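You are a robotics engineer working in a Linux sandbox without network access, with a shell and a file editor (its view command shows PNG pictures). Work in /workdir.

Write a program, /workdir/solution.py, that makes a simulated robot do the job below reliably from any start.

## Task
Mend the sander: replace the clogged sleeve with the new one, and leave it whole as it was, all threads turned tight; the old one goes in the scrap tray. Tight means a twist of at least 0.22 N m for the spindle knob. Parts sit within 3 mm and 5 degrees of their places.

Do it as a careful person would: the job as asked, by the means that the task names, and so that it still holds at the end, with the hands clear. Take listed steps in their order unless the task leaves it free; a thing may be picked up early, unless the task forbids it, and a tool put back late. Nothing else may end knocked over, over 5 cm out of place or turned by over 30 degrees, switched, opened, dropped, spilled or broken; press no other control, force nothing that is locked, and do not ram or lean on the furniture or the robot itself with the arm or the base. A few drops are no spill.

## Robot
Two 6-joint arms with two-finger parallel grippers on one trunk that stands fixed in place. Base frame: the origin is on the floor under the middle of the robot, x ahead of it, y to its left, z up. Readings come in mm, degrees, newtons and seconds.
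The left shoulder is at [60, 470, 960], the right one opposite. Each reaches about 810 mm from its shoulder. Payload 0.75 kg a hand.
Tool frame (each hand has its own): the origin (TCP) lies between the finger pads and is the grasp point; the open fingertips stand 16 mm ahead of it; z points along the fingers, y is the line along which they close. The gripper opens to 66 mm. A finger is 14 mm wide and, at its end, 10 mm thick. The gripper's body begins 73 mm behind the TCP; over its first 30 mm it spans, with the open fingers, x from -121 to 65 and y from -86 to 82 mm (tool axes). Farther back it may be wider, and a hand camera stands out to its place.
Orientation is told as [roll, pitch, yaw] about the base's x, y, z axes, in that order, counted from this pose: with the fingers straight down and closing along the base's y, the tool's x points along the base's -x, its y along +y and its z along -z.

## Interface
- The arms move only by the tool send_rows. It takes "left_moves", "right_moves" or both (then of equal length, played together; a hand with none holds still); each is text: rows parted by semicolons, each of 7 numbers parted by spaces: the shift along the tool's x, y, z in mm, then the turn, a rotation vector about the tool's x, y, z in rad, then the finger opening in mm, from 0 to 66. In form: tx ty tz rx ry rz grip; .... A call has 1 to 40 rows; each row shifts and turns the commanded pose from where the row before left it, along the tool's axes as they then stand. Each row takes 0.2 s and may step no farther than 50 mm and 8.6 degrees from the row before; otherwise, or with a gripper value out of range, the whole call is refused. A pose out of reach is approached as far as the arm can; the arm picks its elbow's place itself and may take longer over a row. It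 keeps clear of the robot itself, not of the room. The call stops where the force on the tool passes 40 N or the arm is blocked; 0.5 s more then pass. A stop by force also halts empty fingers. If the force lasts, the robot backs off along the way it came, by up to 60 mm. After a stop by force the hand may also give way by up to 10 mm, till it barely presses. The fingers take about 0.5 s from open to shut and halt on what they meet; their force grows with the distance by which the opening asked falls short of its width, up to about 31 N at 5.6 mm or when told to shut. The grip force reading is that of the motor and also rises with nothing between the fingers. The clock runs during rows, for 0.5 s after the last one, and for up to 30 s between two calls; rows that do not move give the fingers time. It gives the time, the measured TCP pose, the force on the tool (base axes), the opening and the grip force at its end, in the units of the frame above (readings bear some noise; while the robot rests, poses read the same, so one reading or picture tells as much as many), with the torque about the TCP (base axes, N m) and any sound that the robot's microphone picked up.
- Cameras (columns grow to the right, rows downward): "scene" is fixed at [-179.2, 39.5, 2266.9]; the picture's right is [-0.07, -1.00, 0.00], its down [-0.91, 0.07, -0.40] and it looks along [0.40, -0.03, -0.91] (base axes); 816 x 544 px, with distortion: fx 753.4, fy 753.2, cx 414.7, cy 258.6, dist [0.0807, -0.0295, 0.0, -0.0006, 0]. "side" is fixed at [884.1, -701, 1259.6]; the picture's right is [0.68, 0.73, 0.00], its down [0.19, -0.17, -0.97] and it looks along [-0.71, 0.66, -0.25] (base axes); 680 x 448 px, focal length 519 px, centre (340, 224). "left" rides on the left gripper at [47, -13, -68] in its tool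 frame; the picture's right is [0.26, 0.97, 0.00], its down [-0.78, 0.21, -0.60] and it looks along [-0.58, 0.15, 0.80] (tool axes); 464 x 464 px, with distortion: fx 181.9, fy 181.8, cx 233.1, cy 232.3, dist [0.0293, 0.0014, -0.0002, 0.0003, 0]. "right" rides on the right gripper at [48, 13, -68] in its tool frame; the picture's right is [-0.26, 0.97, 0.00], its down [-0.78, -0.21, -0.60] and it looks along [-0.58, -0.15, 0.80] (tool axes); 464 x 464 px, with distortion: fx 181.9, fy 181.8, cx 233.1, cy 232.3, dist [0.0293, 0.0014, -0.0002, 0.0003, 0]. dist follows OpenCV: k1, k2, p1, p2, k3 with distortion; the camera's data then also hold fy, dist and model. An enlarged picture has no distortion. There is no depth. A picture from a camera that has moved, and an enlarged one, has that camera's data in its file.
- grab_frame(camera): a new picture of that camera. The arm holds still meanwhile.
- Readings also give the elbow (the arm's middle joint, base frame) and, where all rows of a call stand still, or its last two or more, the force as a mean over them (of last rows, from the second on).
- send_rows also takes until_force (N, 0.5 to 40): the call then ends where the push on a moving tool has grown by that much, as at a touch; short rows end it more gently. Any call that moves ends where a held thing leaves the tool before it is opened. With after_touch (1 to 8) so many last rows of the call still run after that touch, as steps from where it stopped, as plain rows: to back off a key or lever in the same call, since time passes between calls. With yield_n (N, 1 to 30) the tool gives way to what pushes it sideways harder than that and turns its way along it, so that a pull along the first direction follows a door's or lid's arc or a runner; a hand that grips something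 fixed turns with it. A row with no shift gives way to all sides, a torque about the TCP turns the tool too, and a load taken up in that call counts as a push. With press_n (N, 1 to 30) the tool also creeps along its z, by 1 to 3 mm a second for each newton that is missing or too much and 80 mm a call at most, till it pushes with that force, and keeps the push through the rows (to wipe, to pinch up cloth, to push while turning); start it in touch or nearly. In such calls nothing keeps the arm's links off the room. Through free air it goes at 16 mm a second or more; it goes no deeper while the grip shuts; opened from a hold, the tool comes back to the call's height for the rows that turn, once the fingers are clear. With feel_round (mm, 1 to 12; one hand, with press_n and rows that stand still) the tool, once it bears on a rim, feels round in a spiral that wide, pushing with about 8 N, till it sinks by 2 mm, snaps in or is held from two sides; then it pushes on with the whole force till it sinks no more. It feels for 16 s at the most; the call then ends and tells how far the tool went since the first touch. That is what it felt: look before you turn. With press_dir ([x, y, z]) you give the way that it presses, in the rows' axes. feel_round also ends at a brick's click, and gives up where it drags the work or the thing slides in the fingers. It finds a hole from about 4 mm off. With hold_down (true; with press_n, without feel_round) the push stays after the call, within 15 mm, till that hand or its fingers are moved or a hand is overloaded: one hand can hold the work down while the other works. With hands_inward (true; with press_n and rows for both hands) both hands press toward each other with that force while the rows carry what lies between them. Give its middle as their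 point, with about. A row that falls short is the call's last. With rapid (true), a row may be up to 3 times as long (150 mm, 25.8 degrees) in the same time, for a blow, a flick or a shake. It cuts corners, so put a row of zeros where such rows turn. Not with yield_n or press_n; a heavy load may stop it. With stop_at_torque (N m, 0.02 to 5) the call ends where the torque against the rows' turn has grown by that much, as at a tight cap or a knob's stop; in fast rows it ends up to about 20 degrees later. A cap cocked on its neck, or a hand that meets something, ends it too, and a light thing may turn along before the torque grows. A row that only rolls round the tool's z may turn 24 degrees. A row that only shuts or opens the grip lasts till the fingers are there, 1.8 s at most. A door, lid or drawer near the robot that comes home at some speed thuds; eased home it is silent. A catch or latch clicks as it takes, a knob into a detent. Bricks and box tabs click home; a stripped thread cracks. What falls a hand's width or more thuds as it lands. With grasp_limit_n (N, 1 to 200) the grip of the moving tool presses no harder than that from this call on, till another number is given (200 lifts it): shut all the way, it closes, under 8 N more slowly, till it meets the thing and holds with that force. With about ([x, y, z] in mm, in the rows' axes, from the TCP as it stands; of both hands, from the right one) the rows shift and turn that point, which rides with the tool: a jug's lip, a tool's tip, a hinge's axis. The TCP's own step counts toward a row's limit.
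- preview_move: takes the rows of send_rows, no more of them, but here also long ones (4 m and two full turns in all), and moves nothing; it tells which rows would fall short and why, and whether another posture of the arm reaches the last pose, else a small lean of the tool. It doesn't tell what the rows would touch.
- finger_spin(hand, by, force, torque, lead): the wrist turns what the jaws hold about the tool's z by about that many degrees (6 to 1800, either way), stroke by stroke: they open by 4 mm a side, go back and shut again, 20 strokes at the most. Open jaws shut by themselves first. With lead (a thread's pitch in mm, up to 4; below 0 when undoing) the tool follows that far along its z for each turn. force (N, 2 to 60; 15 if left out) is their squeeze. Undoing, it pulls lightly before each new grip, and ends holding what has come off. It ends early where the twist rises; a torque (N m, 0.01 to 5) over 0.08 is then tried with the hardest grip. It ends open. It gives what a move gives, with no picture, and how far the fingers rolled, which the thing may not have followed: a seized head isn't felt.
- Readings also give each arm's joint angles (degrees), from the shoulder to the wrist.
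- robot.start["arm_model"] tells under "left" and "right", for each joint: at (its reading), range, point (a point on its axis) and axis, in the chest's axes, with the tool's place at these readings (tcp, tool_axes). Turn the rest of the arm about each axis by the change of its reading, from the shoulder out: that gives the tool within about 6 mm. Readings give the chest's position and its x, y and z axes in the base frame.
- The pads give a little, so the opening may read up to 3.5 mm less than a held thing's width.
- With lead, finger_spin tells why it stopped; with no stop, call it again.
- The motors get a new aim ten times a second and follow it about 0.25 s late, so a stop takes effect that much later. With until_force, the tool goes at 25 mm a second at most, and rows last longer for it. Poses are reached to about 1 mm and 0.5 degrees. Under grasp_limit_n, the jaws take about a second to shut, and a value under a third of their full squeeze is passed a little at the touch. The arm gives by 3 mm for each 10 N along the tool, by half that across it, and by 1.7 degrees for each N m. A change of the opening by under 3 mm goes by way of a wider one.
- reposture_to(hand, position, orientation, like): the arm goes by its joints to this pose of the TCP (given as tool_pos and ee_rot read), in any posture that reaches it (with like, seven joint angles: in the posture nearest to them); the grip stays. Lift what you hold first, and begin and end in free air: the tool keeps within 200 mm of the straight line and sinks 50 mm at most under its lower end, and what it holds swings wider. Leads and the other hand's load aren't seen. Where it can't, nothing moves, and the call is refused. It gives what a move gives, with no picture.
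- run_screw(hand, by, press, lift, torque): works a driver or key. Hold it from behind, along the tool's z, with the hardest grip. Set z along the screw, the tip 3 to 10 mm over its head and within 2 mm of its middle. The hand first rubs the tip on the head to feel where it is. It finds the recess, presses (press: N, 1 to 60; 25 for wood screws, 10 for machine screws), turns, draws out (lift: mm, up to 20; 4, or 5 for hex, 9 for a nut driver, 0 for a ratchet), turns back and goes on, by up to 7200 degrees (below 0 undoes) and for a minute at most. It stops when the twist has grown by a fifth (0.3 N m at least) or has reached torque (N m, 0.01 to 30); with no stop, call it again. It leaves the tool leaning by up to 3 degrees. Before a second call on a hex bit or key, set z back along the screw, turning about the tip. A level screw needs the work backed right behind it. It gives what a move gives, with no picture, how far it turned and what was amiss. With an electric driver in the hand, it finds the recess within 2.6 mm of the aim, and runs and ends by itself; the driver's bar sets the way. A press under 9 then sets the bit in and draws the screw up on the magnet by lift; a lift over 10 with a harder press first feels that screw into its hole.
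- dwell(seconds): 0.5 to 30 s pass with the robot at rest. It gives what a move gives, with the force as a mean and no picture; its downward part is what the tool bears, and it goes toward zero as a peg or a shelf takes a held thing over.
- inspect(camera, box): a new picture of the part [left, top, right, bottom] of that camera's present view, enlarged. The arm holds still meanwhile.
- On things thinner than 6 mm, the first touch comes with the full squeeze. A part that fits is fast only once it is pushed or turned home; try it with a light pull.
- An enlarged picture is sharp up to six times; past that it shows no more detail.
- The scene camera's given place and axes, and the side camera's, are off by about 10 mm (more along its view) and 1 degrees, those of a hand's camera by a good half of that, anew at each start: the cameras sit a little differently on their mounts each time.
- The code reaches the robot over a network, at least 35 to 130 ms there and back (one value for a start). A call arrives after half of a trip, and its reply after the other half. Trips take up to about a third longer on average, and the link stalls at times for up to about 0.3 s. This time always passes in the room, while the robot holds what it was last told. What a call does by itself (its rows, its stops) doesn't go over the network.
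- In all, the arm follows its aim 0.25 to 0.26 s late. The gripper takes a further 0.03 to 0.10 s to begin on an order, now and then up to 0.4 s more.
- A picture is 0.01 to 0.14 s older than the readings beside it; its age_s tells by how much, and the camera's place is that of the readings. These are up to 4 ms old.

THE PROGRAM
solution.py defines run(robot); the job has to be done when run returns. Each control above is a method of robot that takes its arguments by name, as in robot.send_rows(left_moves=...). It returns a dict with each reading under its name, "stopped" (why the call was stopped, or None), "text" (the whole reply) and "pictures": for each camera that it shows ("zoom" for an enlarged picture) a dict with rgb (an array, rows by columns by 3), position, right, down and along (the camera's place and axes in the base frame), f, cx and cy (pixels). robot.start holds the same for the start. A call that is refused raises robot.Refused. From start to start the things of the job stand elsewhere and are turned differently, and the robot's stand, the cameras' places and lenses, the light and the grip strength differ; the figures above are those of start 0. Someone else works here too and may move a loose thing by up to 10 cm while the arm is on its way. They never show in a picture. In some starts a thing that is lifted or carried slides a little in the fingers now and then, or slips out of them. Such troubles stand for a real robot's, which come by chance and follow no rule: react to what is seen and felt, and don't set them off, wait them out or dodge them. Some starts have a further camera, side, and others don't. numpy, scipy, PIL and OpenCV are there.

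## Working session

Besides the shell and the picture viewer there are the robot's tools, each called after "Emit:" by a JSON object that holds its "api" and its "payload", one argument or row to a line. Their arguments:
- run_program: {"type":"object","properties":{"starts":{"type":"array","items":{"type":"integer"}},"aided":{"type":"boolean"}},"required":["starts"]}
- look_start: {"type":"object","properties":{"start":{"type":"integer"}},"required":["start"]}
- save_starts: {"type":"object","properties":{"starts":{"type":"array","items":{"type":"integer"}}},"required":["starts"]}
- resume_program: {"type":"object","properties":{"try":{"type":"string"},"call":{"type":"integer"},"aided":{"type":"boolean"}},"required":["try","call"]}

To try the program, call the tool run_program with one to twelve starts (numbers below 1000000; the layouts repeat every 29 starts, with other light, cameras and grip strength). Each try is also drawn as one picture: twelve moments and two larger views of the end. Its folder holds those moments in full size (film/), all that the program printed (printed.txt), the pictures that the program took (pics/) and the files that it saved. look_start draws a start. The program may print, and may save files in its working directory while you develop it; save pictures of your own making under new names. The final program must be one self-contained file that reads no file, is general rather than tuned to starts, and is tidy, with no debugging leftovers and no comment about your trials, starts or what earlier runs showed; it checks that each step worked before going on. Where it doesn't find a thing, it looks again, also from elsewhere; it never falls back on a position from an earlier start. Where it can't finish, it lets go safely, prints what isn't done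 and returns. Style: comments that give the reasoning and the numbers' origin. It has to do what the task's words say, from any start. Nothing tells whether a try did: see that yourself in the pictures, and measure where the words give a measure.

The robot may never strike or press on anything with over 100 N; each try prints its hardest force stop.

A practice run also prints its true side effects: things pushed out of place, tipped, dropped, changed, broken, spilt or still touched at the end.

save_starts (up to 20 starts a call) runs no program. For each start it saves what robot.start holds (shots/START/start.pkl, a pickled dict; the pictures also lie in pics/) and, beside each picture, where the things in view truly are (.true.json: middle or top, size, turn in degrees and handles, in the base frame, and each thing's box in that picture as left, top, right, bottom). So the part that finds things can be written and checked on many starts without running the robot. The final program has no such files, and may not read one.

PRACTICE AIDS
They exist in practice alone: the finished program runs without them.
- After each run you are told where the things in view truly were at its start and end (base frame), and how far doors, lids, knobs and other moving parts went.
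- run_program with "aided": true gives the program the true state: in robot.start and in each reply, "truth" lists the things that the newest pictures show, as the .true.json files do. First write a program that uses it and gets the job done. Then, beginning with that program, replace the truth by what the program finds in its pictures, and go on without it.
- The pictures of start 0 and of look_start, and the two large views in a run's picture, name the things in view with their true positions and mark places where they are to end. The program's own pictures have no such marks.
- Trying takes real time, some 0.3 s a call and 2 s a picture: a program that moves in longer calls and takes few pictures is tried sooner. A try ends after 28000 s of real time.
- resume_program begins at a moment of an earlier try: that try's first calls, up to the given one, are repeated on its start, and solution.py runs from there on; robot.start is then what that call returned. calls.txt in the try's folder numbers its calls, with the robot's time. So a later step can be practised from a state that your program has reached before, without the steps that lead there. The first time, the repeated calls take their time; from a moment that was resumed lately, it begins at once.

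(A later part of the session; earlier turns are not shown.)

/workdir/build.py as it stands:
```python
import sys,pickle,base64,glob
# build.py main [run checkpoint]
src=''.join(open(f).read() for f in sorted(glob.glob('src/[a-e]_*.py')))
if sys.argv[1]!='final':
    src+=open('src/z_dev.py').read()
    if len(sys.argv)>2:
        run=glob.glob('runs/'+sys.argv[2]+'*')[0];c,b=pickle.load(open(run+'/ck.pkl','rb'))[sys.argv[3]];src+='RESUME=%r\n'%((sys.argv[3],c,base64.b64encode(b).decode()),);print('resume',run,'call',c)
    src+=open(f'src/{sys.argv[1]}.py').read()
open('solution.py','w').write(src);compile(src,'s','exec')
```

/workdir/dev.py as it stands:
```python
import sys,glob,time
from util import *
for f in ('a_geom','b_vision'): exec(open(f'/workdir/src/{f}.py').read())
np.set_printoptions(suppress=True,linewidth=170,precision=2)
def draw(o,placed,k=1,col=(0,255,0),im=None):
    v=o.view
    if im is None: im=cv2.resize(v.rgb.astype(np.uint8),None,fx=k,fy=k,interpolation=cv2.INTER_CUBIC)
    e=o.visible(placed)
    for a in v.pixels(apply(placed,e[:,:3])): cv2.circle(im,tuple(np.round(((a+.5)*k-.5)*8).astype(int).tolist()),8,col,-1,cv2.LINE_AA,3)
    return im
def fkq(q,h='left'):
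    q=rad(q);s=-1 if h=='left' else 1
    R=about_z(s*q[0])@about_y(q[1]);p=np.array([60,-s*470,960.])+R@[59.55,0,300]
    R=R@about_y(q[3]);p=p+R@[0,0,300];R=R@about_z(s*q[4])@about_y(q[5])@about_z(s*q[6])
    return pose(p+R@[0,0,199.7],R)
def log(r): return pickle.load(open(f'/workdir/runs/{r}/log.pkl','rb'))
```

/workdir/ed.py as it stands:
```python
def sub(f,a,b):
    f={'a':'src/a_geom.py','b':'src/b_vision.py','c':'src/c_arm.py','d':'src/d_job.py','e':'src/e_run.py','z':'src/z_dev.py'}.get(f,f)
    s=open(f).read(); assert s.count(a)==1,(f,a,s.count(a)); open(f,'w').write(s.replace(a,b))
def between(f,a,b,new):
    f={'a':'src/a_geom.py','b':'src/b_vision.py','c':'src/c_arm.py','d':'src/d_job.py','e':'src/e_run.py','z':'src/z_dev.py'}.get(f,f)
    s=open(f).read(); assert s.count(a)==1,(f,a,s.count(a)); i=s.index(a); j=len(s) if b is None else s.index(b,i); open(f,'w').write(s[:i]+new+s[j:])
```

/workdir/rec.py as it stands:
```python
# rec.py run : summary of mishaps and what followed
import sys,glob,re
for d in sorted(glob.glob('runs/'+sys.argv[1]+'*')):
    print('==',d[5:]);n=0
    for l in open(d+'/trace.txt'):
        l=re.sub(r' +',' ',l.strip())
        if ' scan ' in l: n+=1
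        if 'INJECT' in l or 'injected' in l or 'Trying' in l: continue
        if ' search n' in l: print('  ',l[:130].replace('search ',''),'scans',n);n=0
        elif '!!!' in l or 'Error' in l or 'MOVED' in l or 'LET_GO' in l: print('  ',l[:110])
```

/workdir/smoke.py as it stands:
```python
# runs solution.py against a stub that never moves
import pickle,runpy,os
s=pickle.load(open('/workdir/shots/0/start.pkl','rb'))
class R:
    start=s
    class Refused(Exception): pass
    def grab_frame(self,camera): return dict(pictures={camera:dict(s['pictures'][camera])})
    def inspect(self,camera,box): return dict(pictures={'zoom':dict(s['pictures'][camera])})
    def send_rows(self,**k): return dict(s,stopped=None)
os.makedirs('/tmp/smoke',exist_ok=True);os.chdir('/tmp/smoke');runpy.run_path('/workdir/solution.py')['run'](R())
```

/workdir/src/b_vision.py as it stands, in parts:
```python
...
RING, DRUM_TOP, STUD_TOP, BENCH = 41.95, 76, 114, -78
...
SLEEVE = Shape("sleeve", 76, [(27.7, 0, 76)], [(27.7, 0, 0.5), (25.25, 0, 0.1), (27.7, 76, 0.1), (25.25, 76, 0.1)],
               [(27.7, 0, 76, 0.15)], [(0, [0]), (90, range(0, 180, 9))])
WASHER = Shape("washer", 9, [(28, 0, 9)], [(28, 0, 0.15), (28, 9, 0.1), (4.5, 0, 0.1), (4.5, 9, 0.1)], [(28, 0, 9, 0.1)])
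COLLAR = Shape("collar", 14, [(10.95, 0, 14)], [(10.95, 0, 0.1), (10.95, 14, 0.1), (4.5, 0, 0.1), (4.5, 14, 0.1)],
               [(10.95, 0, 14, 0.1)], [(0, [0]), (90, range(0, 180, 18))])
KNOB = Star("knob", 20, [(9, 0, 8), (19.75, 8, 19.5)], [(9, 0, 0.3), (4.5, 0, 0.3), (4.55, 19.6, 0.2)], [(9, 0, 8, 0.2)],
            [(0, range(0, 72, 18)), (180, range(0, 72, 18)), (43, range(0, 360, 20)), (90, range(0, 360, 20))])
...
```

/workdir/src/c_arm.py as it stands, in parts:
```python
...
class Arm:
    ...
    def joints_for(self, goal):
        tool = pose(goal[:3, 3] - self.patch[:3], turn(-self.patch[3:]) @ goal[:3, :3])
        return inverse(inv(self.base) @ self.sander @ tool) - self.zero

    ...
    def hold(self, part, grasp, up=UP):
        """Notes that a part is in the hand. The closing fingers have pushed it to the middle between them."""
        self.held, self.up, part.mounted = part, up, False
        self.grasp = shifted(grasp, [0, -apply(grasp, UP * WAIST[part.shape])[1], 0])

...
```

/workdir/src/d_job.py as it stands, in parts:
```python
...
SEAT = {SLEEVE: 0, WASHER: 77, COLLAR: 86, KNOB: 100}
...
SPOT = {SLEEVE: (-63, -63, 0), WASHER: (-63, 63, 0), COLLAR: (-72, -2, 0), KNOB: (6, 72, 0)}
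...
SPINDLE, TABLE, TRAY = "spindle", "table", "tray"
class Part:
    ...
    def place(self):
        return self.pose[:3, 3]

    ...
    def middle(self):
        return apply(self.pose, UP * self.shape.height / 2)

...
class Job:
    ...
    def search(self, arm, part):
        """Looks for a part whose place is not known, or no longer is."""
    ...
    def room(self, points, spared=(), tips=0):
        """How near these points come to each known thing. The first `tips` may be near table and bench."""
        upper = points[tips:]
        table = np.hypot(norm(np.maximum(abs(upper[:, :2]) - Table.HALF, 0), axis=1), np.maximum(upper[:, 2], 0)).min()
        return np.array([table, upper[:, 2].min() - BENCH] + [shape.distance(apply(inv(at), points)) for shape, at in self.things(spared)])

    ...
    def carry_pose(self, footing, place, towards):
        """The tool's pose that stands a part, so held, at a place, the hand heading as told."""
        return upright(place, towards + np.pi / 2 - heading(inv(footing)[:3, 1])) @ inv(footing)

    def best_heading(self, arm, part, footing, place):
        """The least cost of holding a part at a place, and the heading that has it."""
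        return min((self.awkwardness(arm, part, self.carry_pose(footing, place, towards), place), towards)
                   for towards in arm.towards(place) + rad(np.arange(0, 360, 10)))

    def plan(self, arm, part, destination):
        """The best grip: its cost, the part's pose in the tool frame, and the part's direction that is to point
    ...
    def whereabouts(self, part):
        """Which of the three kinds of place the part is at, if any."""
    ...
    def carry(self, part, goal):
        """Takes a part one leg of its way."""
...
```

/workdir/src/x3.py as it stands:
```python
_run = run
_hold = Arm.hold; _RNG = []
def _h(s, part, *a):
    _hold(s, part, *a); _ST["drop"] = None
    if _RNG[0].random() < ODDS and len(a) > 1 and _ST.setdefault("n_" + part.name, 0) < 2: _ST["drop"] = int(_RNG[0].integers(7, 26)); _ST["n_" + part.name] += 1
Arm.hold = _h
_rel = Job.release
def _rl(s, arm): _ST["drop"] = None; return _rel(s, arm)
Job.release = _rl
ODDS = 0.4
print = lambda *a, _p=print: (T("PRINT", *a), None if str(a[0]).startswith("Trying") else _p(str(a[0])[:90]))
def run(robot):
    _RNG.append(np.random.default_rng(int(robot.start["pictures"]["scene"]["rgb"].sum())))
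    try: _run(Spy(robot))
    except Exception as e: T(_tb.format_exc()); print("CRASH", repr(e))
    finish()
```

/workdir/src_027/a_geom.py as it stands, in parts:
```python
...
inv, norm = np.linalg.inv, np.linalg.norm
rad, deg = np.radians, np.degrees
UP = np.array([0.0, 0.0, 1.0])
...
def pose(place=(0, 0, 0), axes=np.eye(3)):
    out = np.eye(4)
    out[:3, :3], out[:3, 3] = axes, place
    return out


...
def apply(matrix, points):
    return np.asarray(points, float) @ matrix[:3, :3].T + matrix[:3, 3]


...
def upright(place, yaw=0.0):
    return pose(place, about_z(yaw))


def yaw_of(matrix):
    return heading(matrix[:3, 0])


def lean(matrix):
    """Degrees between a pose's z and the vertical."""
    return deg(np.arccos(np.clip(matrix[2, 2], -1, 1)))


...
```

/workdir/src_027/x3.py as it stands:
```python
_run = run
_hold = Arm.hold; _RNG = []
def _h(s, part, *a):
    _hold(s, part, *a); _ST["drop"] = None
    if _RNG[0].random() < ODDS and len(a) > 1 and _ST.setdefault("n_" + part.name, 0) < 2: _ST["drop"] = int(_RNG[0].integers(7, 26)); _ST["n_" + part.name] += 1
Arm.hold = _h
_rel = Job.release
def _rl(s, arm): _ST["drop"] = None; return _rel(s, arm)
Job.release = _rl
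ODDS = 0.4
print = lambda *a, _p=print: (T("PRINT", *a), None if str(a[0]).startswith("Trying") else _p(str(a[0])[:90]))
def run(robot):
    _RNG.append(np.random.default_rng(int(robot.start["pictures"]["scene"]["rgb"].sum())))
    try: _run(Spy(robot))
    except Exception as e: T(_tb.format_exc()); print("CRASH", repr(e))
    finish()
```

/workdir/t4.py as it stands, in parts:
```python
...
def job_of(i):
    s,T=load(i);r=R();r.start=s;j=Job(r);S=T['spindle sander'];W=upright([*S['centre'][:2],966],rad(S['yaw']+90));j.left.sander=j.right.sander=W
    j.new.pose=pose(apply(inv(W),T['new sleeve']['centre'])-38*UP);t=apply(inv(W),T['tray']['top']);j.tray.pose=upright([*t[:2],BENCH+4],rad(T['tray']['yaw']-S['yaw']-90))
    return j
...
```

View /workdir/v/f.png

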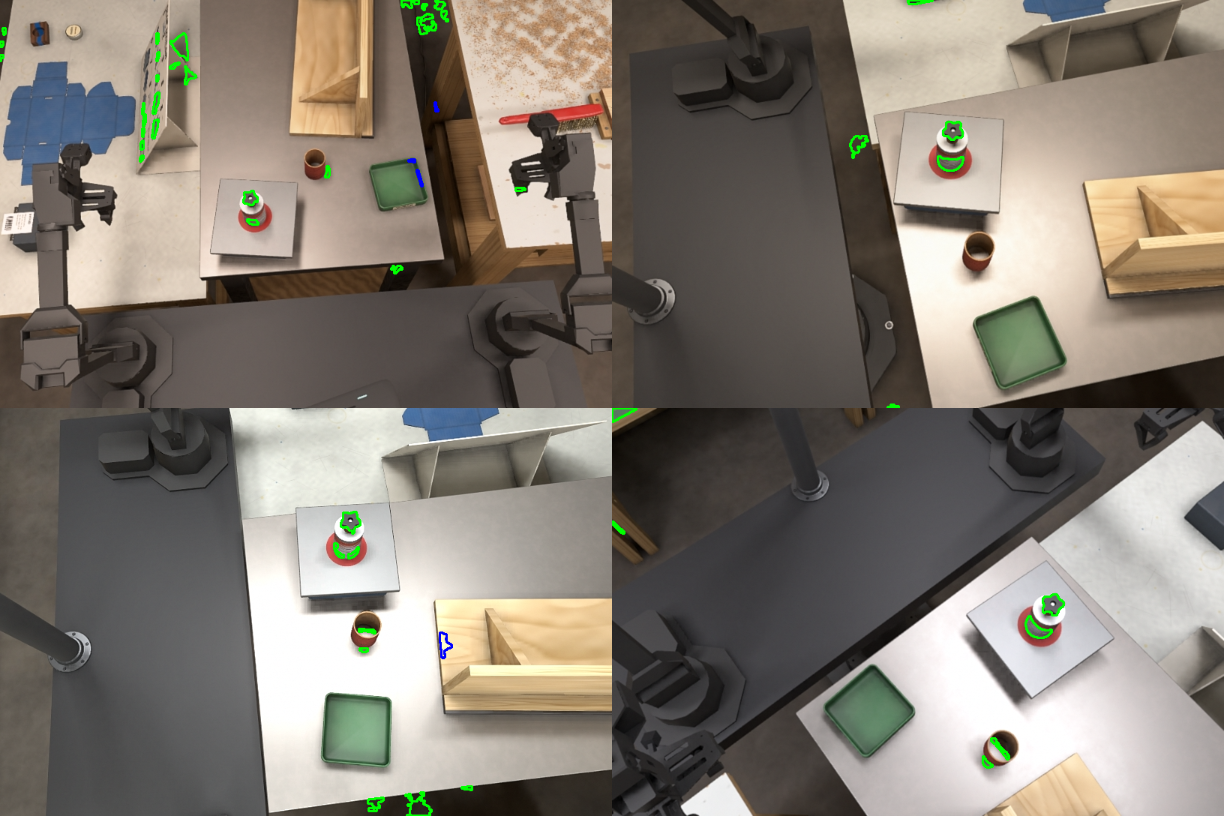

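```bash
cd /workdir && cat > t7.py <<'E'
from t4 import *
import builtins
rng=np.random.default_rng(int(sys.argv[2]) if len(sys.argv)>2 else 0)
def sim(i,name,rest,place,yaw):
    j=job_of(i);log=[]
    # state while reassembling
    order=[j.new,j.washer,j.collar,j.knob];p={q.name:q for q in j.parts}[name]
    j.old.pose=pose(j.tray.place);j.old.mounted=False
    for k,q in enumerate(order):
        q.mounted=k<order.index(p);q.pose=pose(UP*SEAT[q.shape]) if q.mounted else pose(SPOT[q.shape])
    p.pose=upright(place,yaw)@rest
    pts=apply(p.pose,p.shape.hull)
    if j.room(pts,[p])[2:].min()<1 or (place[2]<0 and (abs(pts[:,:2]).max(1)<75).any()): return None
    j.call_up=lambda arm:setattr(j,'at_work',arm)
    def pick(arm,part,dest):
        c,g,up=j.plan(arm,part,dest);log.append('%s %.0f'%(arm.hand[0],c));arm.joints=arm.joints_for(part.pose@inv(g));arm.hold(part,g,up)
    def put(arm,place,doubt=0):
        c,t=j.best_heading(arm,p,arm.footing,place);p.pose=j.carry_pose(arm.footing,place,t)@arm.grasp
        if lean(p.pose)<69 and p.shape is KNOB or abs(p.pose[2,2])>0.7 and p.shape is not KNOB: p.pose=upright([*p.middle[:2],place[2]],yaw_of(p.pose))
        else: log.append('lying')
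        arm.held=None
    j.pick=pick;j.put_down=put;j.thread_on=lambda arm:put(arm,UP*SEAT[p.shape])
    try:
        for _ in range(6):
            if j.whereabouts(p) is SPINDLE: return True,log
            j.carry(p,SPINDLE)
    except Trouble as e: log.append(str(e)[:12])
    return False,log
name=sys.argv[1];sh={'collar':COLLAR,'knob':KNOB,'new sleeve':SLEEVE,'washer':WASHER}[name];res=[];t0=time.time()
while time.time()-t0<250:
    i=int(rng.integers(29));rest=sh.rests[int(rng.integers(len(sh.rests)))]
    if sh is KNOB: rest=sh.rests[int(rng.choice([0,4,4,4,8,26]))]
    if rng.random()<.6: place=np.r_[rng.uniform(-95,95,2),0]
    else: place=np.r_[rng.uniform(-150,150),rng.uniform(-330,-100),BENCH]
    if place[2]<0 and not 230<apply(job_of(i).left.sander,place)[0]<540: continue
    y=rng.uniform(0,2*np.pi);o=sim(i,name,rest,place,y)
    if o is None: continue
    res.append((o[0],place[2],o[1]))
    if not o[0]: print(i,place.round(),'lean %.0f yaw %.0f'%(lean(rest),deg(y)),o[1],flush=True)
for z in (0,BENCH): print(z,sum(r[0] for r in res if r[1]==z),'of',sum(r[1]==z for r in res),'worst costs',np.percentile([max(int(x[2:]) for x in r[2] if x[1]==' ') for r in res if r[0] and r[1]==z],[50,90,100]))
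E
(python t7.py collar > /tmp/c.txt 2>&1 & python t7.py "new sleeve" > /tmp/s.txt 2>&1; wait); tail -25 /tmp/c.txt; tail -25 /tmp/s.txt
```

```text
11 [32. 28.  0.] lean 0 yaw 222 ['neither arm ']
10 [ -78. -128.  -78.] lean 90 yaw 21 ['neither arm ']
26 [ -90. -113.  -78.] lean 90 yaw 131 ['neither arm ']
18 [ 128. -229.  -78.] lean 90 yaw 344 ['neither arm ']
2 [-105. -106.  -78.] lean 90 yaw 320 ['neither arm ']
20 [-44.  69.   0.] lean 90 yaw 317 ['neither arm ']
7 [  50. -110.  -78.] lean 90 yaw 333 ['neither arm ']
27 [ -95. -109.  -78.] lean 90 yaw 288 ['neither arm ']
5 [  96. -104.  -78.] lean 90 yaw 304 ['neither arm ']
8 [  97. -124.  -78.] lean 90 yaw 210 ['neither arm ']
7 [ -45. -291.  -78.] lean 90 yaw 141 ['neither arm ']
17 [ 37. -33.   0.] lean 90 yaw 63 ['neither arm ']
0 26 of 29 worst costs [ 57.5  84.  138. ]
-78 15 of 24 worst costs [51. 76. 91.]
10 [ -78. -128.  -78.] lean 90 yaw 21 ['neither arm ']
26 [ -90. -113.  -78.] lean 90 yaw 131 ['neither arm ']
3 [ 140. -327.  -78.] lean 90 yaw 311 ['neither arm ']
2 [-105. -106.  -78.] lean 90 yaw 320 ['neither arm ']
20 [5. 4. 0.] lean 90 yaw 32 ['neither arm ']
19 [ 139. -313.  -78.] lean 90 yaw 180 ['neither arm ']
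5 [  96. -104.  -78.] lean 90 yaw 304 ['neither arm ']
8 [  97. -124.  -78.] lean 90 yaw 210 ['neither arm ']
17 [ 37. -33.   0.] lean 90 yaw 63 ['neither arm ']
1 [  54. -138.  -78.] lean 90 yaw 273 ['neither arm ']
27 [-20. -57.   0.] lean 90 yaw 338 ['neither arm ']
21 [44.  4.  0.] lean 90 yaw 167 ['neither arm ']
10 [   9. -137.  -78.] lean 90 yaw 175 ['neither arm ']
5 [14. 12.  0.] lean 90 yaw 337 ['neither arm ']
28 [-37. -51.   0.] lean 90 yaw 234 ['neither arm ']
21 [  -8. -124.  -78.] lean 90 yaw 165 ['neither arm ']
9 [-127. -328.  -78.] lean 90 yaw 105 ['neither arm ']
14 [ 32. -53.   0.] lean 90 yaw 208 ['neither arm ']
28 [47. -6.  0.] lean 90 yaw 117 ['neither arm ']
0 35 of 43 worst costs [ 41.  421.2 460. ]
-78 28 of 39 worst costs [ 32.5  60.9 443. ]
```

```bash
cd /workdir && python - <<'E'
from ed import *
sub('src/x3.py','< ODDS and','< ODDS[part.shape] and')
sub('src/x3.py','ODDS = 0.4','ODDS = {COLLAR: 0.9, KNOB: 0.3, SLEEVE: 0.15, WASHER: 0.15}')
E
python build.py x3 && python smoke.py 2>&1 | tail -3
```

```text
Stopped: the right arm does not get where it is sent. Not done: finding sander, tray and n
```

Emit:
{"api": "run_program", "payload": {
  "starts": [49,52,55,56,101,102,103,104,105,106],
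  "aided": true
}}

```text
start 49: the program ran to its end; ended at 819 s after 725 calls; force stops 0; side effects: none; picture: runs/028_start49/film.png
truly, at the start (base frame, mm): spindle sander middle [364.0, 81.0, 984.0], turned -76.0 degrees; new sleeve middle [472.0, -130.0, 926.0], turned 38.0 degrees; drum washer middle [364.0, 81.0, 1047.0], turned -76.0 degrees; spacer collar middle [364.0, 81.0, 1059.0], turned -76.0 degrees; spindle knob middle [364.0, 81.0, 1076.0], turned -76.0 degrees; clogged sleeve middle [364.0, 81.0, 1004.0], turned -76.0 degrees; tray top [449.0, -270.0, 892.0], turned -83.0 degrees; scrap tray middle [449.0, -270.0, 903.0], turned -83.0 degrees; hand brush middle [540.0, -700.0, 939.0], turned -85.0 degrees
truly, at the end (base frame, mm): spindle sander middle [365.0, 85.0, 984.0], turned -74.0 degrees; new sleeve middle [366.0, 85.0, 1004.0], turned 71.0 degrees; drum washer middle [366.0, 86.0, 1047.0], turned -74.0 degrees; spacer collar middle [366.0, 86.0, 1059.0], turned 62.0 degrees; spindle knob middle [365.0, 85.0, 1076.0], turned 28.0 degrees; clogged sleeve middle [463.0, -270.0, 930.0], turned -83.0 degrees; tray top [449.0, -270.0, 892.0], turned -83.0 degrees; scrap tray middle [449.0, -270.0, 903.0], turned -83.0 degrees; hand brush middle [540.0, -700.0, 939.0], turned -85.0 degrees
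The sander is mended; its knob took a twist of 0.45 N m.

start 52: the program ran to its end; ended at 822 s after 714 calls; force stops 0; side effects: none; picture: runs/028_start52/film.png
truly, at the start (base frame, mm): spindle sander middle [398.0, 134.0, 984.0], turned -75.0 degrees; new sleeve middle [302.0, -51.0, 926.0], turned 64.0 degrees; drum washer middle [398.0, 134.0, 1047.0], turned -75.0 degrees; spacer collar middle [398.0, 134.0, 1059.0], turned -75.0 degrees; spindle knob middle [398.0, 134.0, 1076.0], turned -75.0 degrees; clogged sleeve middle [398.0, 134.0, 1004.0], turned -75.0 degrees; tray top [400.0, -215.0, 892.0], turned -69.0 degrees; scrap tray middle [400.0, -215.0, 903.0], turned -69.0 degrees; hand brush middle [590.0, -650.0, 939.0], turned -85.0 degrees
truly, at the end (base frame, mm): spindle sander middle [399.0, 135.0, 984.0], turned -75.0 degrees; new sleeve middle [399.0, 135.0, 1004.0], turned 40.0 degrees; drum washer middle [399.0, 135.0, 1047.0], turned -66.0 degrees; spacer collar middle [400.0, 135.0, 1059.0], turned -65.0 degrees; spindle knob middle [399.0, 135.0, 1076.0], turned 37.0 degrees; clogged sleeve middle [398.0, -215.0, 919.0], turned -52.0 degrees; tray top [400.0, -215.0, 892.0], turned -69.0 degrees; scrap tray middle [400.0, -215.0, 903.0], turned -69.0 degrees; hand brush middle [590.0, -650.0, 939.0], turned -85.0 degrees
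The sander is mended; its knob took a twist of 0.44 N m.

start 55: the program ran to its end; ended at 877 s after 818 calls; force stops 0; side effects: none; picture: runs/028_start55/film.png
truly, at the start (base frame, mm): spindle sander middle [371.0, 112.0, 984.0], turned -72.0 degrees; new sleeve middle [307.0, -115.0, 926.0], turned 77.0 degrees; drum washer middle [371.0, 112.0, 1047.0], turned -72.0 degrees; spacer collar middle [371.0, 112.0, 1059.0], turned -72.0 degrees; spindle knob middle [371.0, 112.0, 1076.0], turned -72.0 degrees; clogged sleeve middle [371.0, 112.0, 1004.0], turned -72.0 degrees; tray top [362.0, -252.0, 892.0], turned -77.0 degrees; scrap tray middle [362.0, -252.0, 903.0], turned -77.0 degrees; hand brush middle [540.0, -700.0, 939.0], turned -85.0 degrees
truly, at the end (base frame, mm): spindle sander middle [369.0, 110.0, 984.0], turned -71.0 degrees; new sleeve middle [369.0, 110.0, 1004.0], turned 52.0 degrees; drum washer middle [369.0, 110.0, 1047.0], turned -65.0 degrees; spacer collar middle [369.0, 110.0, 1059.0], turned -98.0 degrees; spindle knob middle [369.0, 110.0, 1076.0], turned 33.0 degrees; clogged sleeve middle [362.0, -254.0, 930.0], turned -68.0 degrees; tray top [362.0, -252.0, 892.0], turned -77.0 degrees; scrap tray middle [362.0, -252.0, 903.0], turned -77.0 degrees; hand brush middle [540.0, -700.0, 939.0], turned -85.0 degrees
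The sander is mended; its knob took a twist of 0.45 N m.

start 56: the program ran to its end; ended at 759 s after 685 calls; force stops 0; side effects: none; picture: runs/028_start56/film.png
truly, at the start (base frame, mm): spindle sander middle [405.0, 165.0, 984.0], turned -102.0 degrees; new sleeve middle [385.0, -19.0, 926.0], turned -14.0 degrees; drum washer middle [405.0, 165.0, 1047.0], turned -102.0 degrees; spacer collar middle [405.0, 165.0, 1059.0], turned -102.0 degrees; spindle knob middle [405.0, 165.0, 1076.0], turned -102.0 degrees; clogged sleeve middle [405.0, 165.0, 1004.0], turned -102.0 degrees; tray top [498.0, -183.0, 892.0], turned -103.0 degrees; hand brush middle [590.0, -650.0, 939.0], turned -85.0 degrees; scrap tray middle [498.0, -183.0, 903.0], turned -103.0 degrees
truly, at the end (base frame, mm): spindle sander middle [403.0, 164.0, 984.0], turned -104.0 degrees; new sleeve middle [403.0, 164.0, 1004.0], turned -2.0 degrees; drum washer middle [403.0, 164.0, 1047.0], turned -113.0 degrees; spacer collar middle [404.0, 164.0, 1059.0], turned -129.0 degrees; spindle knob middle [403.0, 164.0, 1076.0], turned -12.0 degrees; clogged sleeve middle [494.0, -184.0, 930.0], turned -138.0 degrees; tray top [498.0, -183.0, 892.0], turned -103.0 degrees; hand brush middle [590.0, -650.0, 939.0], turned -85.0 degrees; scrap tray middle [498.0, -183.0, 903.0], turned -103.0 degrees
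The sander is mended; its knob took a twist of 0.47 N m.

start 101: the program ran to its end; ended at 1204 s after 897 calls; force stops 0; side effects: none; picture: runs/028_start101/film.png
truly, at the start (base frame, mm): spindle sander middle [405.0, 115.0, 984.0], turned -95.0 degrees; new sleeve middle [342.0, -75.0, 926.0], turned 113.0 degrees; drum washer middle [405.0, 115.0, 1047.0], turned -95.0 degrees; spacer collar middle [405.0, 115.0, 1059.0], turned -95.0 degrees; spindle knob middle [405.0, 115.0, 1076.0], turned -95.0 degrees; clogged sleeve middle [405.0, 115.0, 1004.0], turned -95.0 degrees; tray top [478.0, -184.0, 892.0], turned -94.0 degrees; hand brush middle [590.0, -650.0, 939.0], turned -85.0 degrees; scrap tray middle [478.0, -184.0, 903.0], turned -94.0 degrees
truly, at the end (base frame, mm): spindle sander middle [405.0, 115.0, 984.0], turned -95.0 degrees; new sleeve middle [341.0, -77.0, 926.0], turned 112.0 degrees; drum washer middle [349.0, 182.0, 970.0], turned -94.0 degrees; spacer collar middle [335.0, 119.0, 973.0], turned -83.0 degrees; spindle knob middle [416.0, 187.0, 976.0], turned 4.0 degrees; clogged sleeve middle [365.0, -21.0, 974.0], turned -105.0 degrees; tray top [478.0, -184.0, 892.0], turned -94.0 degrees; hand brush middle [590.0, -650.0, 939.0], turned -85.0 degrees; scrap tray middle [478.0, -184.0, 903.0], turned -94.0 degrees
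Stopped: too many mishaps with the clogged sleeve. Not done: putting the clogged sleeve in

start 102: the program ran to its end; ended at 828 s after 761 calls; force stops 0; side effects: none; picture: runs/028_start102/film.png
truly, at the start (base frame, mm): spindle sander middle [382.0, 68.0, 984.0], turned -110.0 degrees; new sleeve middle [340.0, -162.0, 926.0], turned -48.0 degrees; drum washer middle [382.0, 68.0, 1047.0], turned -110.0 degrees; spacer collar middle [382.0, 68.0, 1059.0], turned -110.0 degrees; spindle knob middle [382.0, 68.0, 1076.0], turned -110.0 degrees; clogged sleeve middle [382.0, 68.0, 1004.0], turned -110.0 degrees; tray top [488.0, -279.0, 892.0], turned -99.0 degrees; scrap tray middle [488.0, -279.0, 903.0], turned -99.0 degrees; hand brush middle [590.0, -700.0, 939.0], turned -85.0 degrees
truly, at the end (base frame, mm): spindle sander middle [407.0, 69.0, 984.0], turned -130.0 degrees; new sleeve middle [407.0, 69.0, 1004.0], turned -44.0 degrees; drum washer middle [407.0, 69.0, 1047.0], turned -133.0 degrees; spacer collar middle [407.0, 69.0, 1059.0], turned -136.0 degrees; spindle knob middle [407.0, 69.0, 1076.0], turned -40.0 degrees; clogged sleeve middle [485.0, -279.0, 930.0], turned -179.0 degrees; scrap tray middle [488.0, -279.0, 903.0], turned -99.0 degrees; hand brush middle [590.0, -700.0, 939.0], turned -85.0 degrees
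The sander is mended; its knob took a twist of 0.48 N m.

start 103: the program ran to its end; ended at 880 s after 802 calls; force stops 0; side effects: none; picture: runs/028_start103/film.png
truly, at the start (base frame, mm): spindle sander middle [407.0, 136.0, 984.0], turned -110.0 degrees; new sleeve middle [329.0, -71.0, 926.0], turned -33.0 degrees; drum washer middle [407.0, 136.0, 1047.0], turned -110.0 degrees; spacer collar middle [407.0, 136.0, 1059.0], turned -110.0 degrees; spindle knob middle [407.0, 136.0, 1076.0], turned -110.0 degrees; clogged sleeve middle [407.0, 136.0, 1004.0], turned -110.0 degrees; tray top [430.0, -217.0, 892.0], turned -67.0 degrees; scrap tray middle [430.0, -217.0, 903.0], turned -67.0 degrees; hand brush middle [590.0, -650.0, 939.0], turned -85.0 degrees
truly, at the end (base frame, mm): spindle sander middle [405.0, 137.0, 984.0], turned -110.0 degrees; new sleeve middle [404.0, 138.0, 1004.0], turned -16.0 degrees; drum washer middle [404.0, 138.0, 1047.0], turned -106.0 degrees; spacer collar middle [404.0, 138.0, 1059.0], turned 155.0 degrees; spindle knob middle [405.0, 137.0, 1076.0], turned 1.0 degrees; clogged sleeve middle [432.0, -219.0, 930.0], turned -124.0 degrees; tray top [430.0, -217.0, 892.0], turned -67.0 degrees; scrap tray middle [430.0, -217.0, 903.0], turned -67.0 degrees; hand brush middle [590.0, -650.0, 939.0], turned -85.0 degrees
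The sander is mended; its knob took a twist of 0.45 N m.

start 104: the program ran to its end; ended at 609 s after 641 calls; force stops 0; side effects: none; picture: runs/028_start104/film.png
truly, at the start (base frame, mm): spindle sander middle [408.0, 123.0, 984.0], turned -92.0 degrees; new sleeve middle [303.0, -135.0, 926.0], turned -83.0 degrees; drum washer middle [408.0, 123.0, 1047.0], turned -92.0 degrees; spacer collar middle [408.0, 123.0, 1059.0], turned -92.0 degrees; spindle knob middle [408.0, 123.0, 1076.0], turned -92.0 degrees; clogged sleeve middle [408.0, 123.0, 1004.0], turned -92.0 degrees; tray top [455.0, -84.0, 892.0], turned 175.0 degrees; hand brush middle [540.0, -700.0, 939.0], turned -85.0 degrees
truly, at the end (base frame, mm): spindle sander middle [407.0, 123.0, 984.0], turned -93.0 degrees; new sleeve middle [407.0, 123.0, 1004.0], turned -78.0 degrees; drum washer middle [407.0, 123.0, 1048.0], turned -93.0 degrees; spacer collar middle [412.0, 85.0, 976.0], turned -19.0 degrees; spindle knob middle [416.0, 194.0, 976.0], turned 4.0 degrees; clogged sleeve middle [454.0, -83.0, 930.0], turned -108.0 degrees; tray top [455.0, -84.0, 892.0], turned 175.0 degrees; hand brush middle [540.0, -700.0, 939.0], turned -85.0 degrees
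Stopped: too many mishaps with the collar. Not done: putting the collar back; screwing the

start 105: the program ran to its end; ended at 768 s after 665 calls; force stops 0; side effects: none; picture: runs/028_start105/film.png
truly, at the start (base frame, mm): spindle sander middle [333.0, 85.0, 984.0], turned -93.0 degrees; new sleeve middle [404.0, -88.0, 926.0], turned 110.0 degrees; drum washer middle [333.0, 85.0, 1047.0], turned -93.0 degrees; spacer collar middle [333.0, 85.0, 1059.0], turned -93.0 degrees; spindle knob middle [333.0, 85.0, 1076.0], turned -93.0 degrees; clogged sleeve middle [333.0, 85.0, 1004.0], turned -93.0 degrees; tray top [446.0, -243.0, 892.0], turned -96.0 degrees; scrap tray middle [446.0, -243.0, 903.0], turned -96.0 degrees; hand brush middle [540.0, -700.0, 939.0], turned -85.0 degrees
truly, at the end (base frame, mm): spindle sander middle [330.0, 82.0, 984.0], turned -91.0 degrees; new sleeve middle [331.0, 82.0, 1004.0], turned 133.0 degrees; drum washer middle [330.0, 82.0, 1047.0], turned -101.0 degrees; spacer collar middle [331.0, 82.0, 1059.0], turned -98.0 degrees; spindle knob middle [330.0, 82.0, 1076.0], turned 27.0 degrees; clogged sleeve middle [441.0, -243.0, 930.0], turned -133.0 degrees; tray top [446.0, -243.0, 892.0], turned -96.0 degrees; scrap tray middle [446.0, -243.0, 903.0], turned -96.0 degrees; hand brush middle [540.0, -700.0, 939.0], turned -85.0 degrees
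The sander is mended; its knob took a twist of 0.43 N m.

start 106: the program ran to its end; ended at 327 s after 268 calls; force stops 0; side effects: none; picture: runs/028_start106/film.png
truly, at the start (base frame, mm): spindle sander middle [381.0, 137.0, 984.0], turned -112.0 degrees; new sleeve middle [435.0, -68.0, 926.0], turned -14.0 degrees; drum washer middle [381.0, 137.0, 1047.0], turned -112.0 degrees; spacer collar middle [381.0, 137.0, 1059.0], turned -112.0 degrees; spindle knob middle [381.0, 137.0, 1076.0], turned -112.0 degrees; clogged sleeve middle [381.0, 137.0, 1004.0], turned -112.0 degrees; tray top [444.0, -229.0, 892.0], turned -96.0 degrees; scrap tray middle [444.0, -229.0, 903.0], turned -96.0 degrees; hand brush middle [590.0, -650.0, 939.0], turned -85.0 degrees
truly, at the end (base frame, mm): spindle sander middle [380.0, 136.0, 984.0], turned -113.0 degrees; new sleeve middle [435.0, -68.0, 926.0], turned -14.0 degrees; drum washer middle [380.0, 137.0, 1048.0], turned -113.0 degrees; spacer collar middle [336.0, 143.0, 976.0], turned -125.0 degrees; spindle knob middle [414.0, 201.0, 976.0], turned -16.0 degrees; clogged sleeve middle [380.0, 137.0, 1004.0], turned -113.0 degrees; tray top [444.0, -229.0, 892.0], turned -96.0 degrees; scrap tray middle [444.0, -229.0, 903.0], turned -96.0 degrees; hand brush middle [590.0, -650.0, 939.0], turned -85.0 degrees
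Stopped: too many mishaps with the collar. Not done: taking the collar off; taking the was
```

```bash
cd /workdir; python rec.py 028 | cut -c1-150 | awk 'BEGIN{p=""} {k=$0; sub(/^ *[0-9.]+ #[0-9]+/,"",k); if(k!=p) print; p=k}' | head -120
```

```text
== 028_start101
   10.4 #10 n=8 new sleeve [-45.0,-197.9,-78.4] y71 l0.5 TRUE[-46,-195,-78] y46 t0 scans 2
   441.4 #379 n=73 clogged sleeve [1.2,60.9,27.5] y12 l91.1 TRUE[-28,-139,-30] y44 t59 scans 61
   441.4 #379 !!! Mishap neither arm can take the clogged sleeve
   651.7 #496 n=115 clogged sleeve [11.5,-241.8,-50.5] y42 l94.8 TRUE[-28,-139,-30] y44 t59 scans 92
   651.7 #496 !!! Mishap neither arm can take the clogged sleeve
   751.8 #575 n=77 clogged sleeve [11.5,-241.3,-51.1] y42 l94.9 TRUE[-28,-139,-30] y44 t59 scans 61
   751.8 #575 !!! Mishap neither arm can take the clogged sleeve
   862.1 #653 n=76 clogged sleeve [10.8,-236.9,-48.8] y41 l94.6 TRUE[-28,-139,-30] y44 t59 scans 61
   862.1 #653 !!! Mishap neither arm can take the clogged sleeve
   976.8 #732 n=77 clogged sleeve [11.8,-238.7,-48.3] y42 l95.2 TRUE[-28,-139,-30] y44 t59 scans 61
   976.8 #732 !!! Mishap neither arm can take the clogged sleeve
   981.6 #737 n=3 clogged sleeve [12.0,-242.3,-51.2] y42 l94.9 TRUE[-28,-139,-30] y44 t59 scans 1
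   981.6 #737 !!! Mishap neither arm can take the clogged sleeve
   1093.2 #815 n=76 clogged sleeve [11.8,-243.0,-51.3] y42 l95.0 TRUE[-28,-139,-30] y44 t59 scans 61
   1093.2 #815 !!! Mishap neither arm can take the clogged sleeve
   1194.0 #894 n=77 clogged sleeve [12.0,-241.4,-50.9] y42 l95.1 TRUE[-28,-139,-30] y44 t59 scans 61
   1194.0 #894 !!! Mishap neither arm can take the clogged sleeve
   1194.0 #894 !!! Trouble too many mishaps with the clogged sleeve
== 028_start102
   0.0 #4 n=2 new sleeve [40.6,-231.3,-82.7] y71 l0.6 TRUE[39,-230,-78] y44 t0 scans 1
   46.9 #33 MOVED spindle sander [-4,-1,0] -2.0
   204.5 #167 n=4 collar [-76.3,-0.1,-0.6] y0 l0.0 TRUE[-76,1,0] y53 t0 scans 2
   243.6 #205 n=3 washer [-66.0,66.2,1.1] y0 l0.4 TRUE[-65,67,0] y38 t0 scans 2
   358.3 #310 MOVED new sleeve [72,36,0] -2.0
   360.7 #313 !!! Mishap the new sleeve is not where it should be
   370.4 #323 n=2 new sleeve [91.3,-172.4,-79.3] y0 l0.1 TRUE[103,-165,-78] y44 t0 scans 1
   557.5 #522 n=4 collar [-74.4,3.4,-1.8] y0 l0.6 TRUE[-75,4,0] y56 t0 scans 2
   699.7 #680 MOVED spindle sander [7,2,0] -4.0
   714.6 #691 MOVED spindle sander [20,1,1] -13.0
== 028_start103
   0.0 #4 n=2 new sleeve [-2.3,-221.8,-79.0] y71 l0.2 TRUE[-2,-221,-78] y59 t0 scans 1
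   154.2 #118 n=4 knob [5.5,74.0,-0.7] y15 l0.4 TRUE[7,73,0] y15 t0 scans 2
   194.8 #156 n=4 collar [-73.5,-0.2,0.7] y0 l0.9 TRUE[-73,-1,0] y70 t0 scans 2
   270.3 #227 n=2 clogged sleeve [0.2,-0.2,-2.1] y0 l0.6 TRUE[0,0,0] y58 t0 scans 1
   590.0 #554 n=4 collar [168.2,-66.2,-82.0] y0 l1.2 TRUE[167,-65,-78] y69 t180 scans 2
== 028_start104
   14.1 #11 n=8 new sleeve [-97.4,-261.9,-78.9] y0 l0.2 TRUE[-96,-262,-78] y63 t0 scans 2
   185.1 #160 n=4 collar [-68.9,-4.6,-0.2] y0 l0.4 TRUE[-69,-6,0] y56 t0 scans 2
   329.9 #309 MOVED new sleeve [-2,-3,0] 0.0
   534.4 #561 n=47 collar [-47.7,-49.1,0.2] y0 l0.6 TRUE[-48,-49,0] y42 t0 scans 38
   564.2 #587 !!! Mishap the left arm was stopped (stopped in row 1 (left hand): the held thing left the tool; th
   567.1 #594 n=4 collar [8.2,-30.4,10.2] y36 l90.6 TRUE[7,-38,3] y56 t90 scans 2
   567.1 #594 !!! Mishap neither arm can take the collar
   571.9 #600 n=4 collar [8.1,-30.5,10.3] y37 l90.5 TRUE[7,-38,3] y56 t90 scans 2
   571.9 #600 !!! Mishap neither arm can take the collar
   576.2 #606 n=4 collar [8.1,-30.5,10.0] y36 l90.6 TRUE[7,-38,3] y56 t90 scans 2
   576.2 #606 !!! Mishap neither arm can take the collar
   580.8 #612 n=4 collar [8.1,-30.4,10.0] y36 l90.5 TRUE[7,-38,3] y56 t90 scans 2
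   580.8 #612 !!! Mishap neither arm can take the collar
   585.7 #618 n=4 collar [8.1,-30.4,10.0] y37 l90.5 TRUE[7,-38,3] y56 t90 scans 2
   585.7 #618 !!! Mishap neither arm can take the collar
   590.0 #625 n=5 collar [8.5,-30.5,9.7] y37 l90.6 TRUE[7,-38,3] y56 t90 scans 3
   590.0 #625 !!! Mishap neither arm can take the collar
   595.7 #631 n=4 collar [8.1,-30.5,10.0] y36 l90.5 TRUE[7,-38,3] y56 t90 scans 2
   595.7 #631 !!! Mishap neither arm can take the collar
   600.6 #638 n=4 collar [8.0,-30.5,10.0] y36 l90.7 TRUE[7,-38,3] y56 t90 scans 2
   600.6 #638 !!! Mishap neither arm can take the collar
   600.6 #638 !!! Trouble too many mishaps with the collar
== 028_start105
   0.0 #4 n=2 new sleeve [78.9,-170.1,-80.0] y71 l0.5 TRUE[80,-169,-78] y41 t0 scans 1
   55.5 #32 MOVED spindle sander [-3,-3,0] 2.0
   168.3 #122 n=4 knob [8.4,77.3,-0.0] y43 l1.0 TRUE[9,77,0] y43 t0 scans 2
   205.6 #157 n=4 collar [-71.2,-1.9,0.2] y0 l0.4 TRUE[-70,-2,0] y61 t0 scans 2
   576.8 #524 n=2 collar [0.2,0.2,86.2] y71 l0.3 TRUE[0,0,86] y47 t0 scans 1
== 028_start106
   4.4 #5 n=2 new sleeve [126.6,-172.6,-76.6] y0 l0.4 TRUE[127,-170,-78] y8 t0 scans 1
   154.3 #112 n=4 knob [6.2,72.7,0.1] y6 l0.1 TRUE[6,73,0] y7 t0 scans 2
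   188.0 #143 n=4 collar [-59.8,-5.1,0.6] y0 l0.6 TRUE[-59,-5,0] y68 t0 scans 2
   228.1 #182 n=4 collar [-50.1,-9.8,9.5] y20 l89.7 TRUE[-43,-11,3] y42 t90 scans 2
   228.1 #182 !!! Mishap neither arm can take the collar
   232.9 #188 n=4 collar [-50.3,-9.6,9.4] y20 l89.8 TRUE[-43,-11,3] y42 t90 scans 2
   232.9 #188 !!! Mishap neither arm can take the collar
   237.8 #194 n=4 collar [-50.2,-9.7,9.2] y20 l89.9 TRUE[-43,-11,3] y42 t90 scans 2
   237.8 #194 !!! Mishap neither arm can take the collar
   242.8 #200 n=4 collar [-50.0,-9.7,8.9] y20 l90.0 TRUE[-43,-11,3] y42 t90 scans 2
   242.8 #200 !!! Mishap neither arm can take the collar
   304.7 #247 n=45 collar [-50.3,-9.5,9.1] y20 l89.9 TRUE[-43,-11,3] y42 t90 scans 37
   304.7 #247 !!! Mishap neither arm can take the collar
   309.8 #253 n=4 collar [-50.0,-10.0,8.8] y57 l90.0 TRUE[-43,-11,3] y42 t90 scans 2
   309.8 #253 !!! Mishap neither arm can take the collar
   314.4 #259 n=4 collar [-50.0,-10.0,9.1] y19 l90.0 TRUE[-43,-11,3] y42 t90 scans 2
   314.4 #259 !!! Mishap neither arm can take the collar
   319.1 #265 n=4 collar [-50.1,-10.0,9.1] y20 l89.9 TRUE[-43,-11,3] y42 t90 scans 2
   319.1 #265 !!! Mishap neither arm can take the collar
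   319.1 #265 !!! Trouble too many mishaps with the collar
== 028_start49
   0.0 #4 n=2 new sleeve [55.7,-232.6,-80.9] y71 l0.4 TRUE[54,-231,-78] y24 t0 scans 1
   86.0 #57 MOVED spindle sander [2,4,0] 2.0
   206.7 #165 n=4 collar [-71.1,-2.7,-0.1] y0 l0.9 TRUE[-70,-3,0] y11 t0 scans 2
   378.2 #324 MOVED new sleeve [-3,-3,0] 0.0
   564.6 #516 n=22 collar [-40.6,59.5,2.3] y71 l0.8 TRUE[-40,58,0] y37 t0 scans 17
== 028_start52
   14.5 #9 n=7 new sleeve [-139.8,-152.5,-78.8] y71 l0.7 TRUE[-141,-154,-78] y49 t0 scans 2
   161.1 #116 n=4 knob [10.1,67.6,-0.7] y35 l1.5 TRUE[11,67,0] y35 t0 scans 2
   299.8 #252 n=2 clogged sleeve [-0.3,0.1,-1.8] y0 l0.6 TRUE[-1,0,0] y51 t0 scans 1
   336.7 #287 n=6 clogged sleeve [-40.8,-24.7,24.2] y9 l90.1 TRUE[-69,-51,-11] y27 t90 scans 4
== 028_start55
   0.0 #4 n=2 new sleeve [-132.0,-196.4,-78.3] y71 l0.1 TRUE[-131,-196,-78] y59 t0 scans 1
   181.2 #156 n=4 collar [-73.6,-3.8,0.7] y0 l0.8 TRUE[-73,-3,0] y5 t0 scans 2
   323.4 #295 MOVED new sleeve [-1,-3,0] 0.0
   379.2 #344 n=2 new sleeve [-2.6,-3.2,69.8] y3 l27.5 TRUE[-11,-16,65] y30 t28 scans 1
   495.8 #468 !!! Mishap the left arm was stopped (stopped in row 1 (left hand): the held thing left the tool; th
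   499.6 #474 n=3 washer [-62.7,70.0,2.4] y0 l0.7 TRUE[-61,69,0] y17 t0 scans 2
   649.1 #609 n=47 collar [-76.5,-2.0,-1.0] y71 l1.2 TRUE[-76,-1,0] y5 t0 scans 37
== 028_start56
   12.3 #10 n=7 new sleeve [16.5,-186.1,-76.4] y0 l0.1 TRUE[19,-184,-78] y70 t0 scans 2
   262.1 #220 n=2 clogged sleeve [-0.1,-0.1,-1.4] y0 l0.6 TRUE[0,0,0] y54 t0 scans 1
   449.5 #396 n=2 new sleeve [0.0,-0.2,-0.3] y0 l0.4 TRUE[0,0,0] y13 t0 scans 1
```

```bash
cd /workdir && grep -h LONG runs/028*/trace.txt | python -c "
import sys,re,numpy as np
R=[]
for l in sys.stdin:
    m=re.search(r'LONG (\w+) (\d+) \[(.*?)\] to \[(.*?)\]',l);R.append([m[1]=='left',int(m[2]),*map(int,m[3].split(',')),*map(int,m[4].split(','))])
R=np.array(R)
for lo,hi in ((60,110),(110,200),(200,330),(330,900)):
    r=R[(R[:,1]>=lo)&(R[:,1]<hi)];print(lo,hi,len(r),'z',np.percentile(r[:,4],[0,5,50,95,100]),'xy',np.percentile(np.hypot(r[:,2],r[:,3]),[50,95,100]).round())
print(R[np.argsort(R[:,4])[:8]])
"
```

```text
60 110 134 z [-13.   -8.   -0.5  10.   12. ] xy [3. 6. 8.]
110 200 28 z [-7.   -3.95  4.   13.3  15.  ] xy [2. 5. 6.]
200 330 25 z [-5.  -4.  -1.  10.8 15. ] xy [ 4.  8. 13.]
330 900 90 z [-12.    -8.55  -1.5    8.1   13.  ] xy [ 5. 13. 29.]
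[[   1   88    2   -1  -13    3   -2  139]
 [   1  441   18   23  -12  -58  -65  113]
 [   1  359   -8   11  -11  -84   36  150]
 [   1   73    1   -1  -10    2   -1  142]
 [   1   92    4   -3   -9    2   -2  183]
 [   1  420   -2   -1   -9 -127  347  175]
 [   1  424    7   -3   -9  -61  -66  137]
 [   1   88    4   -2   -9  -60  -65  184]]
```

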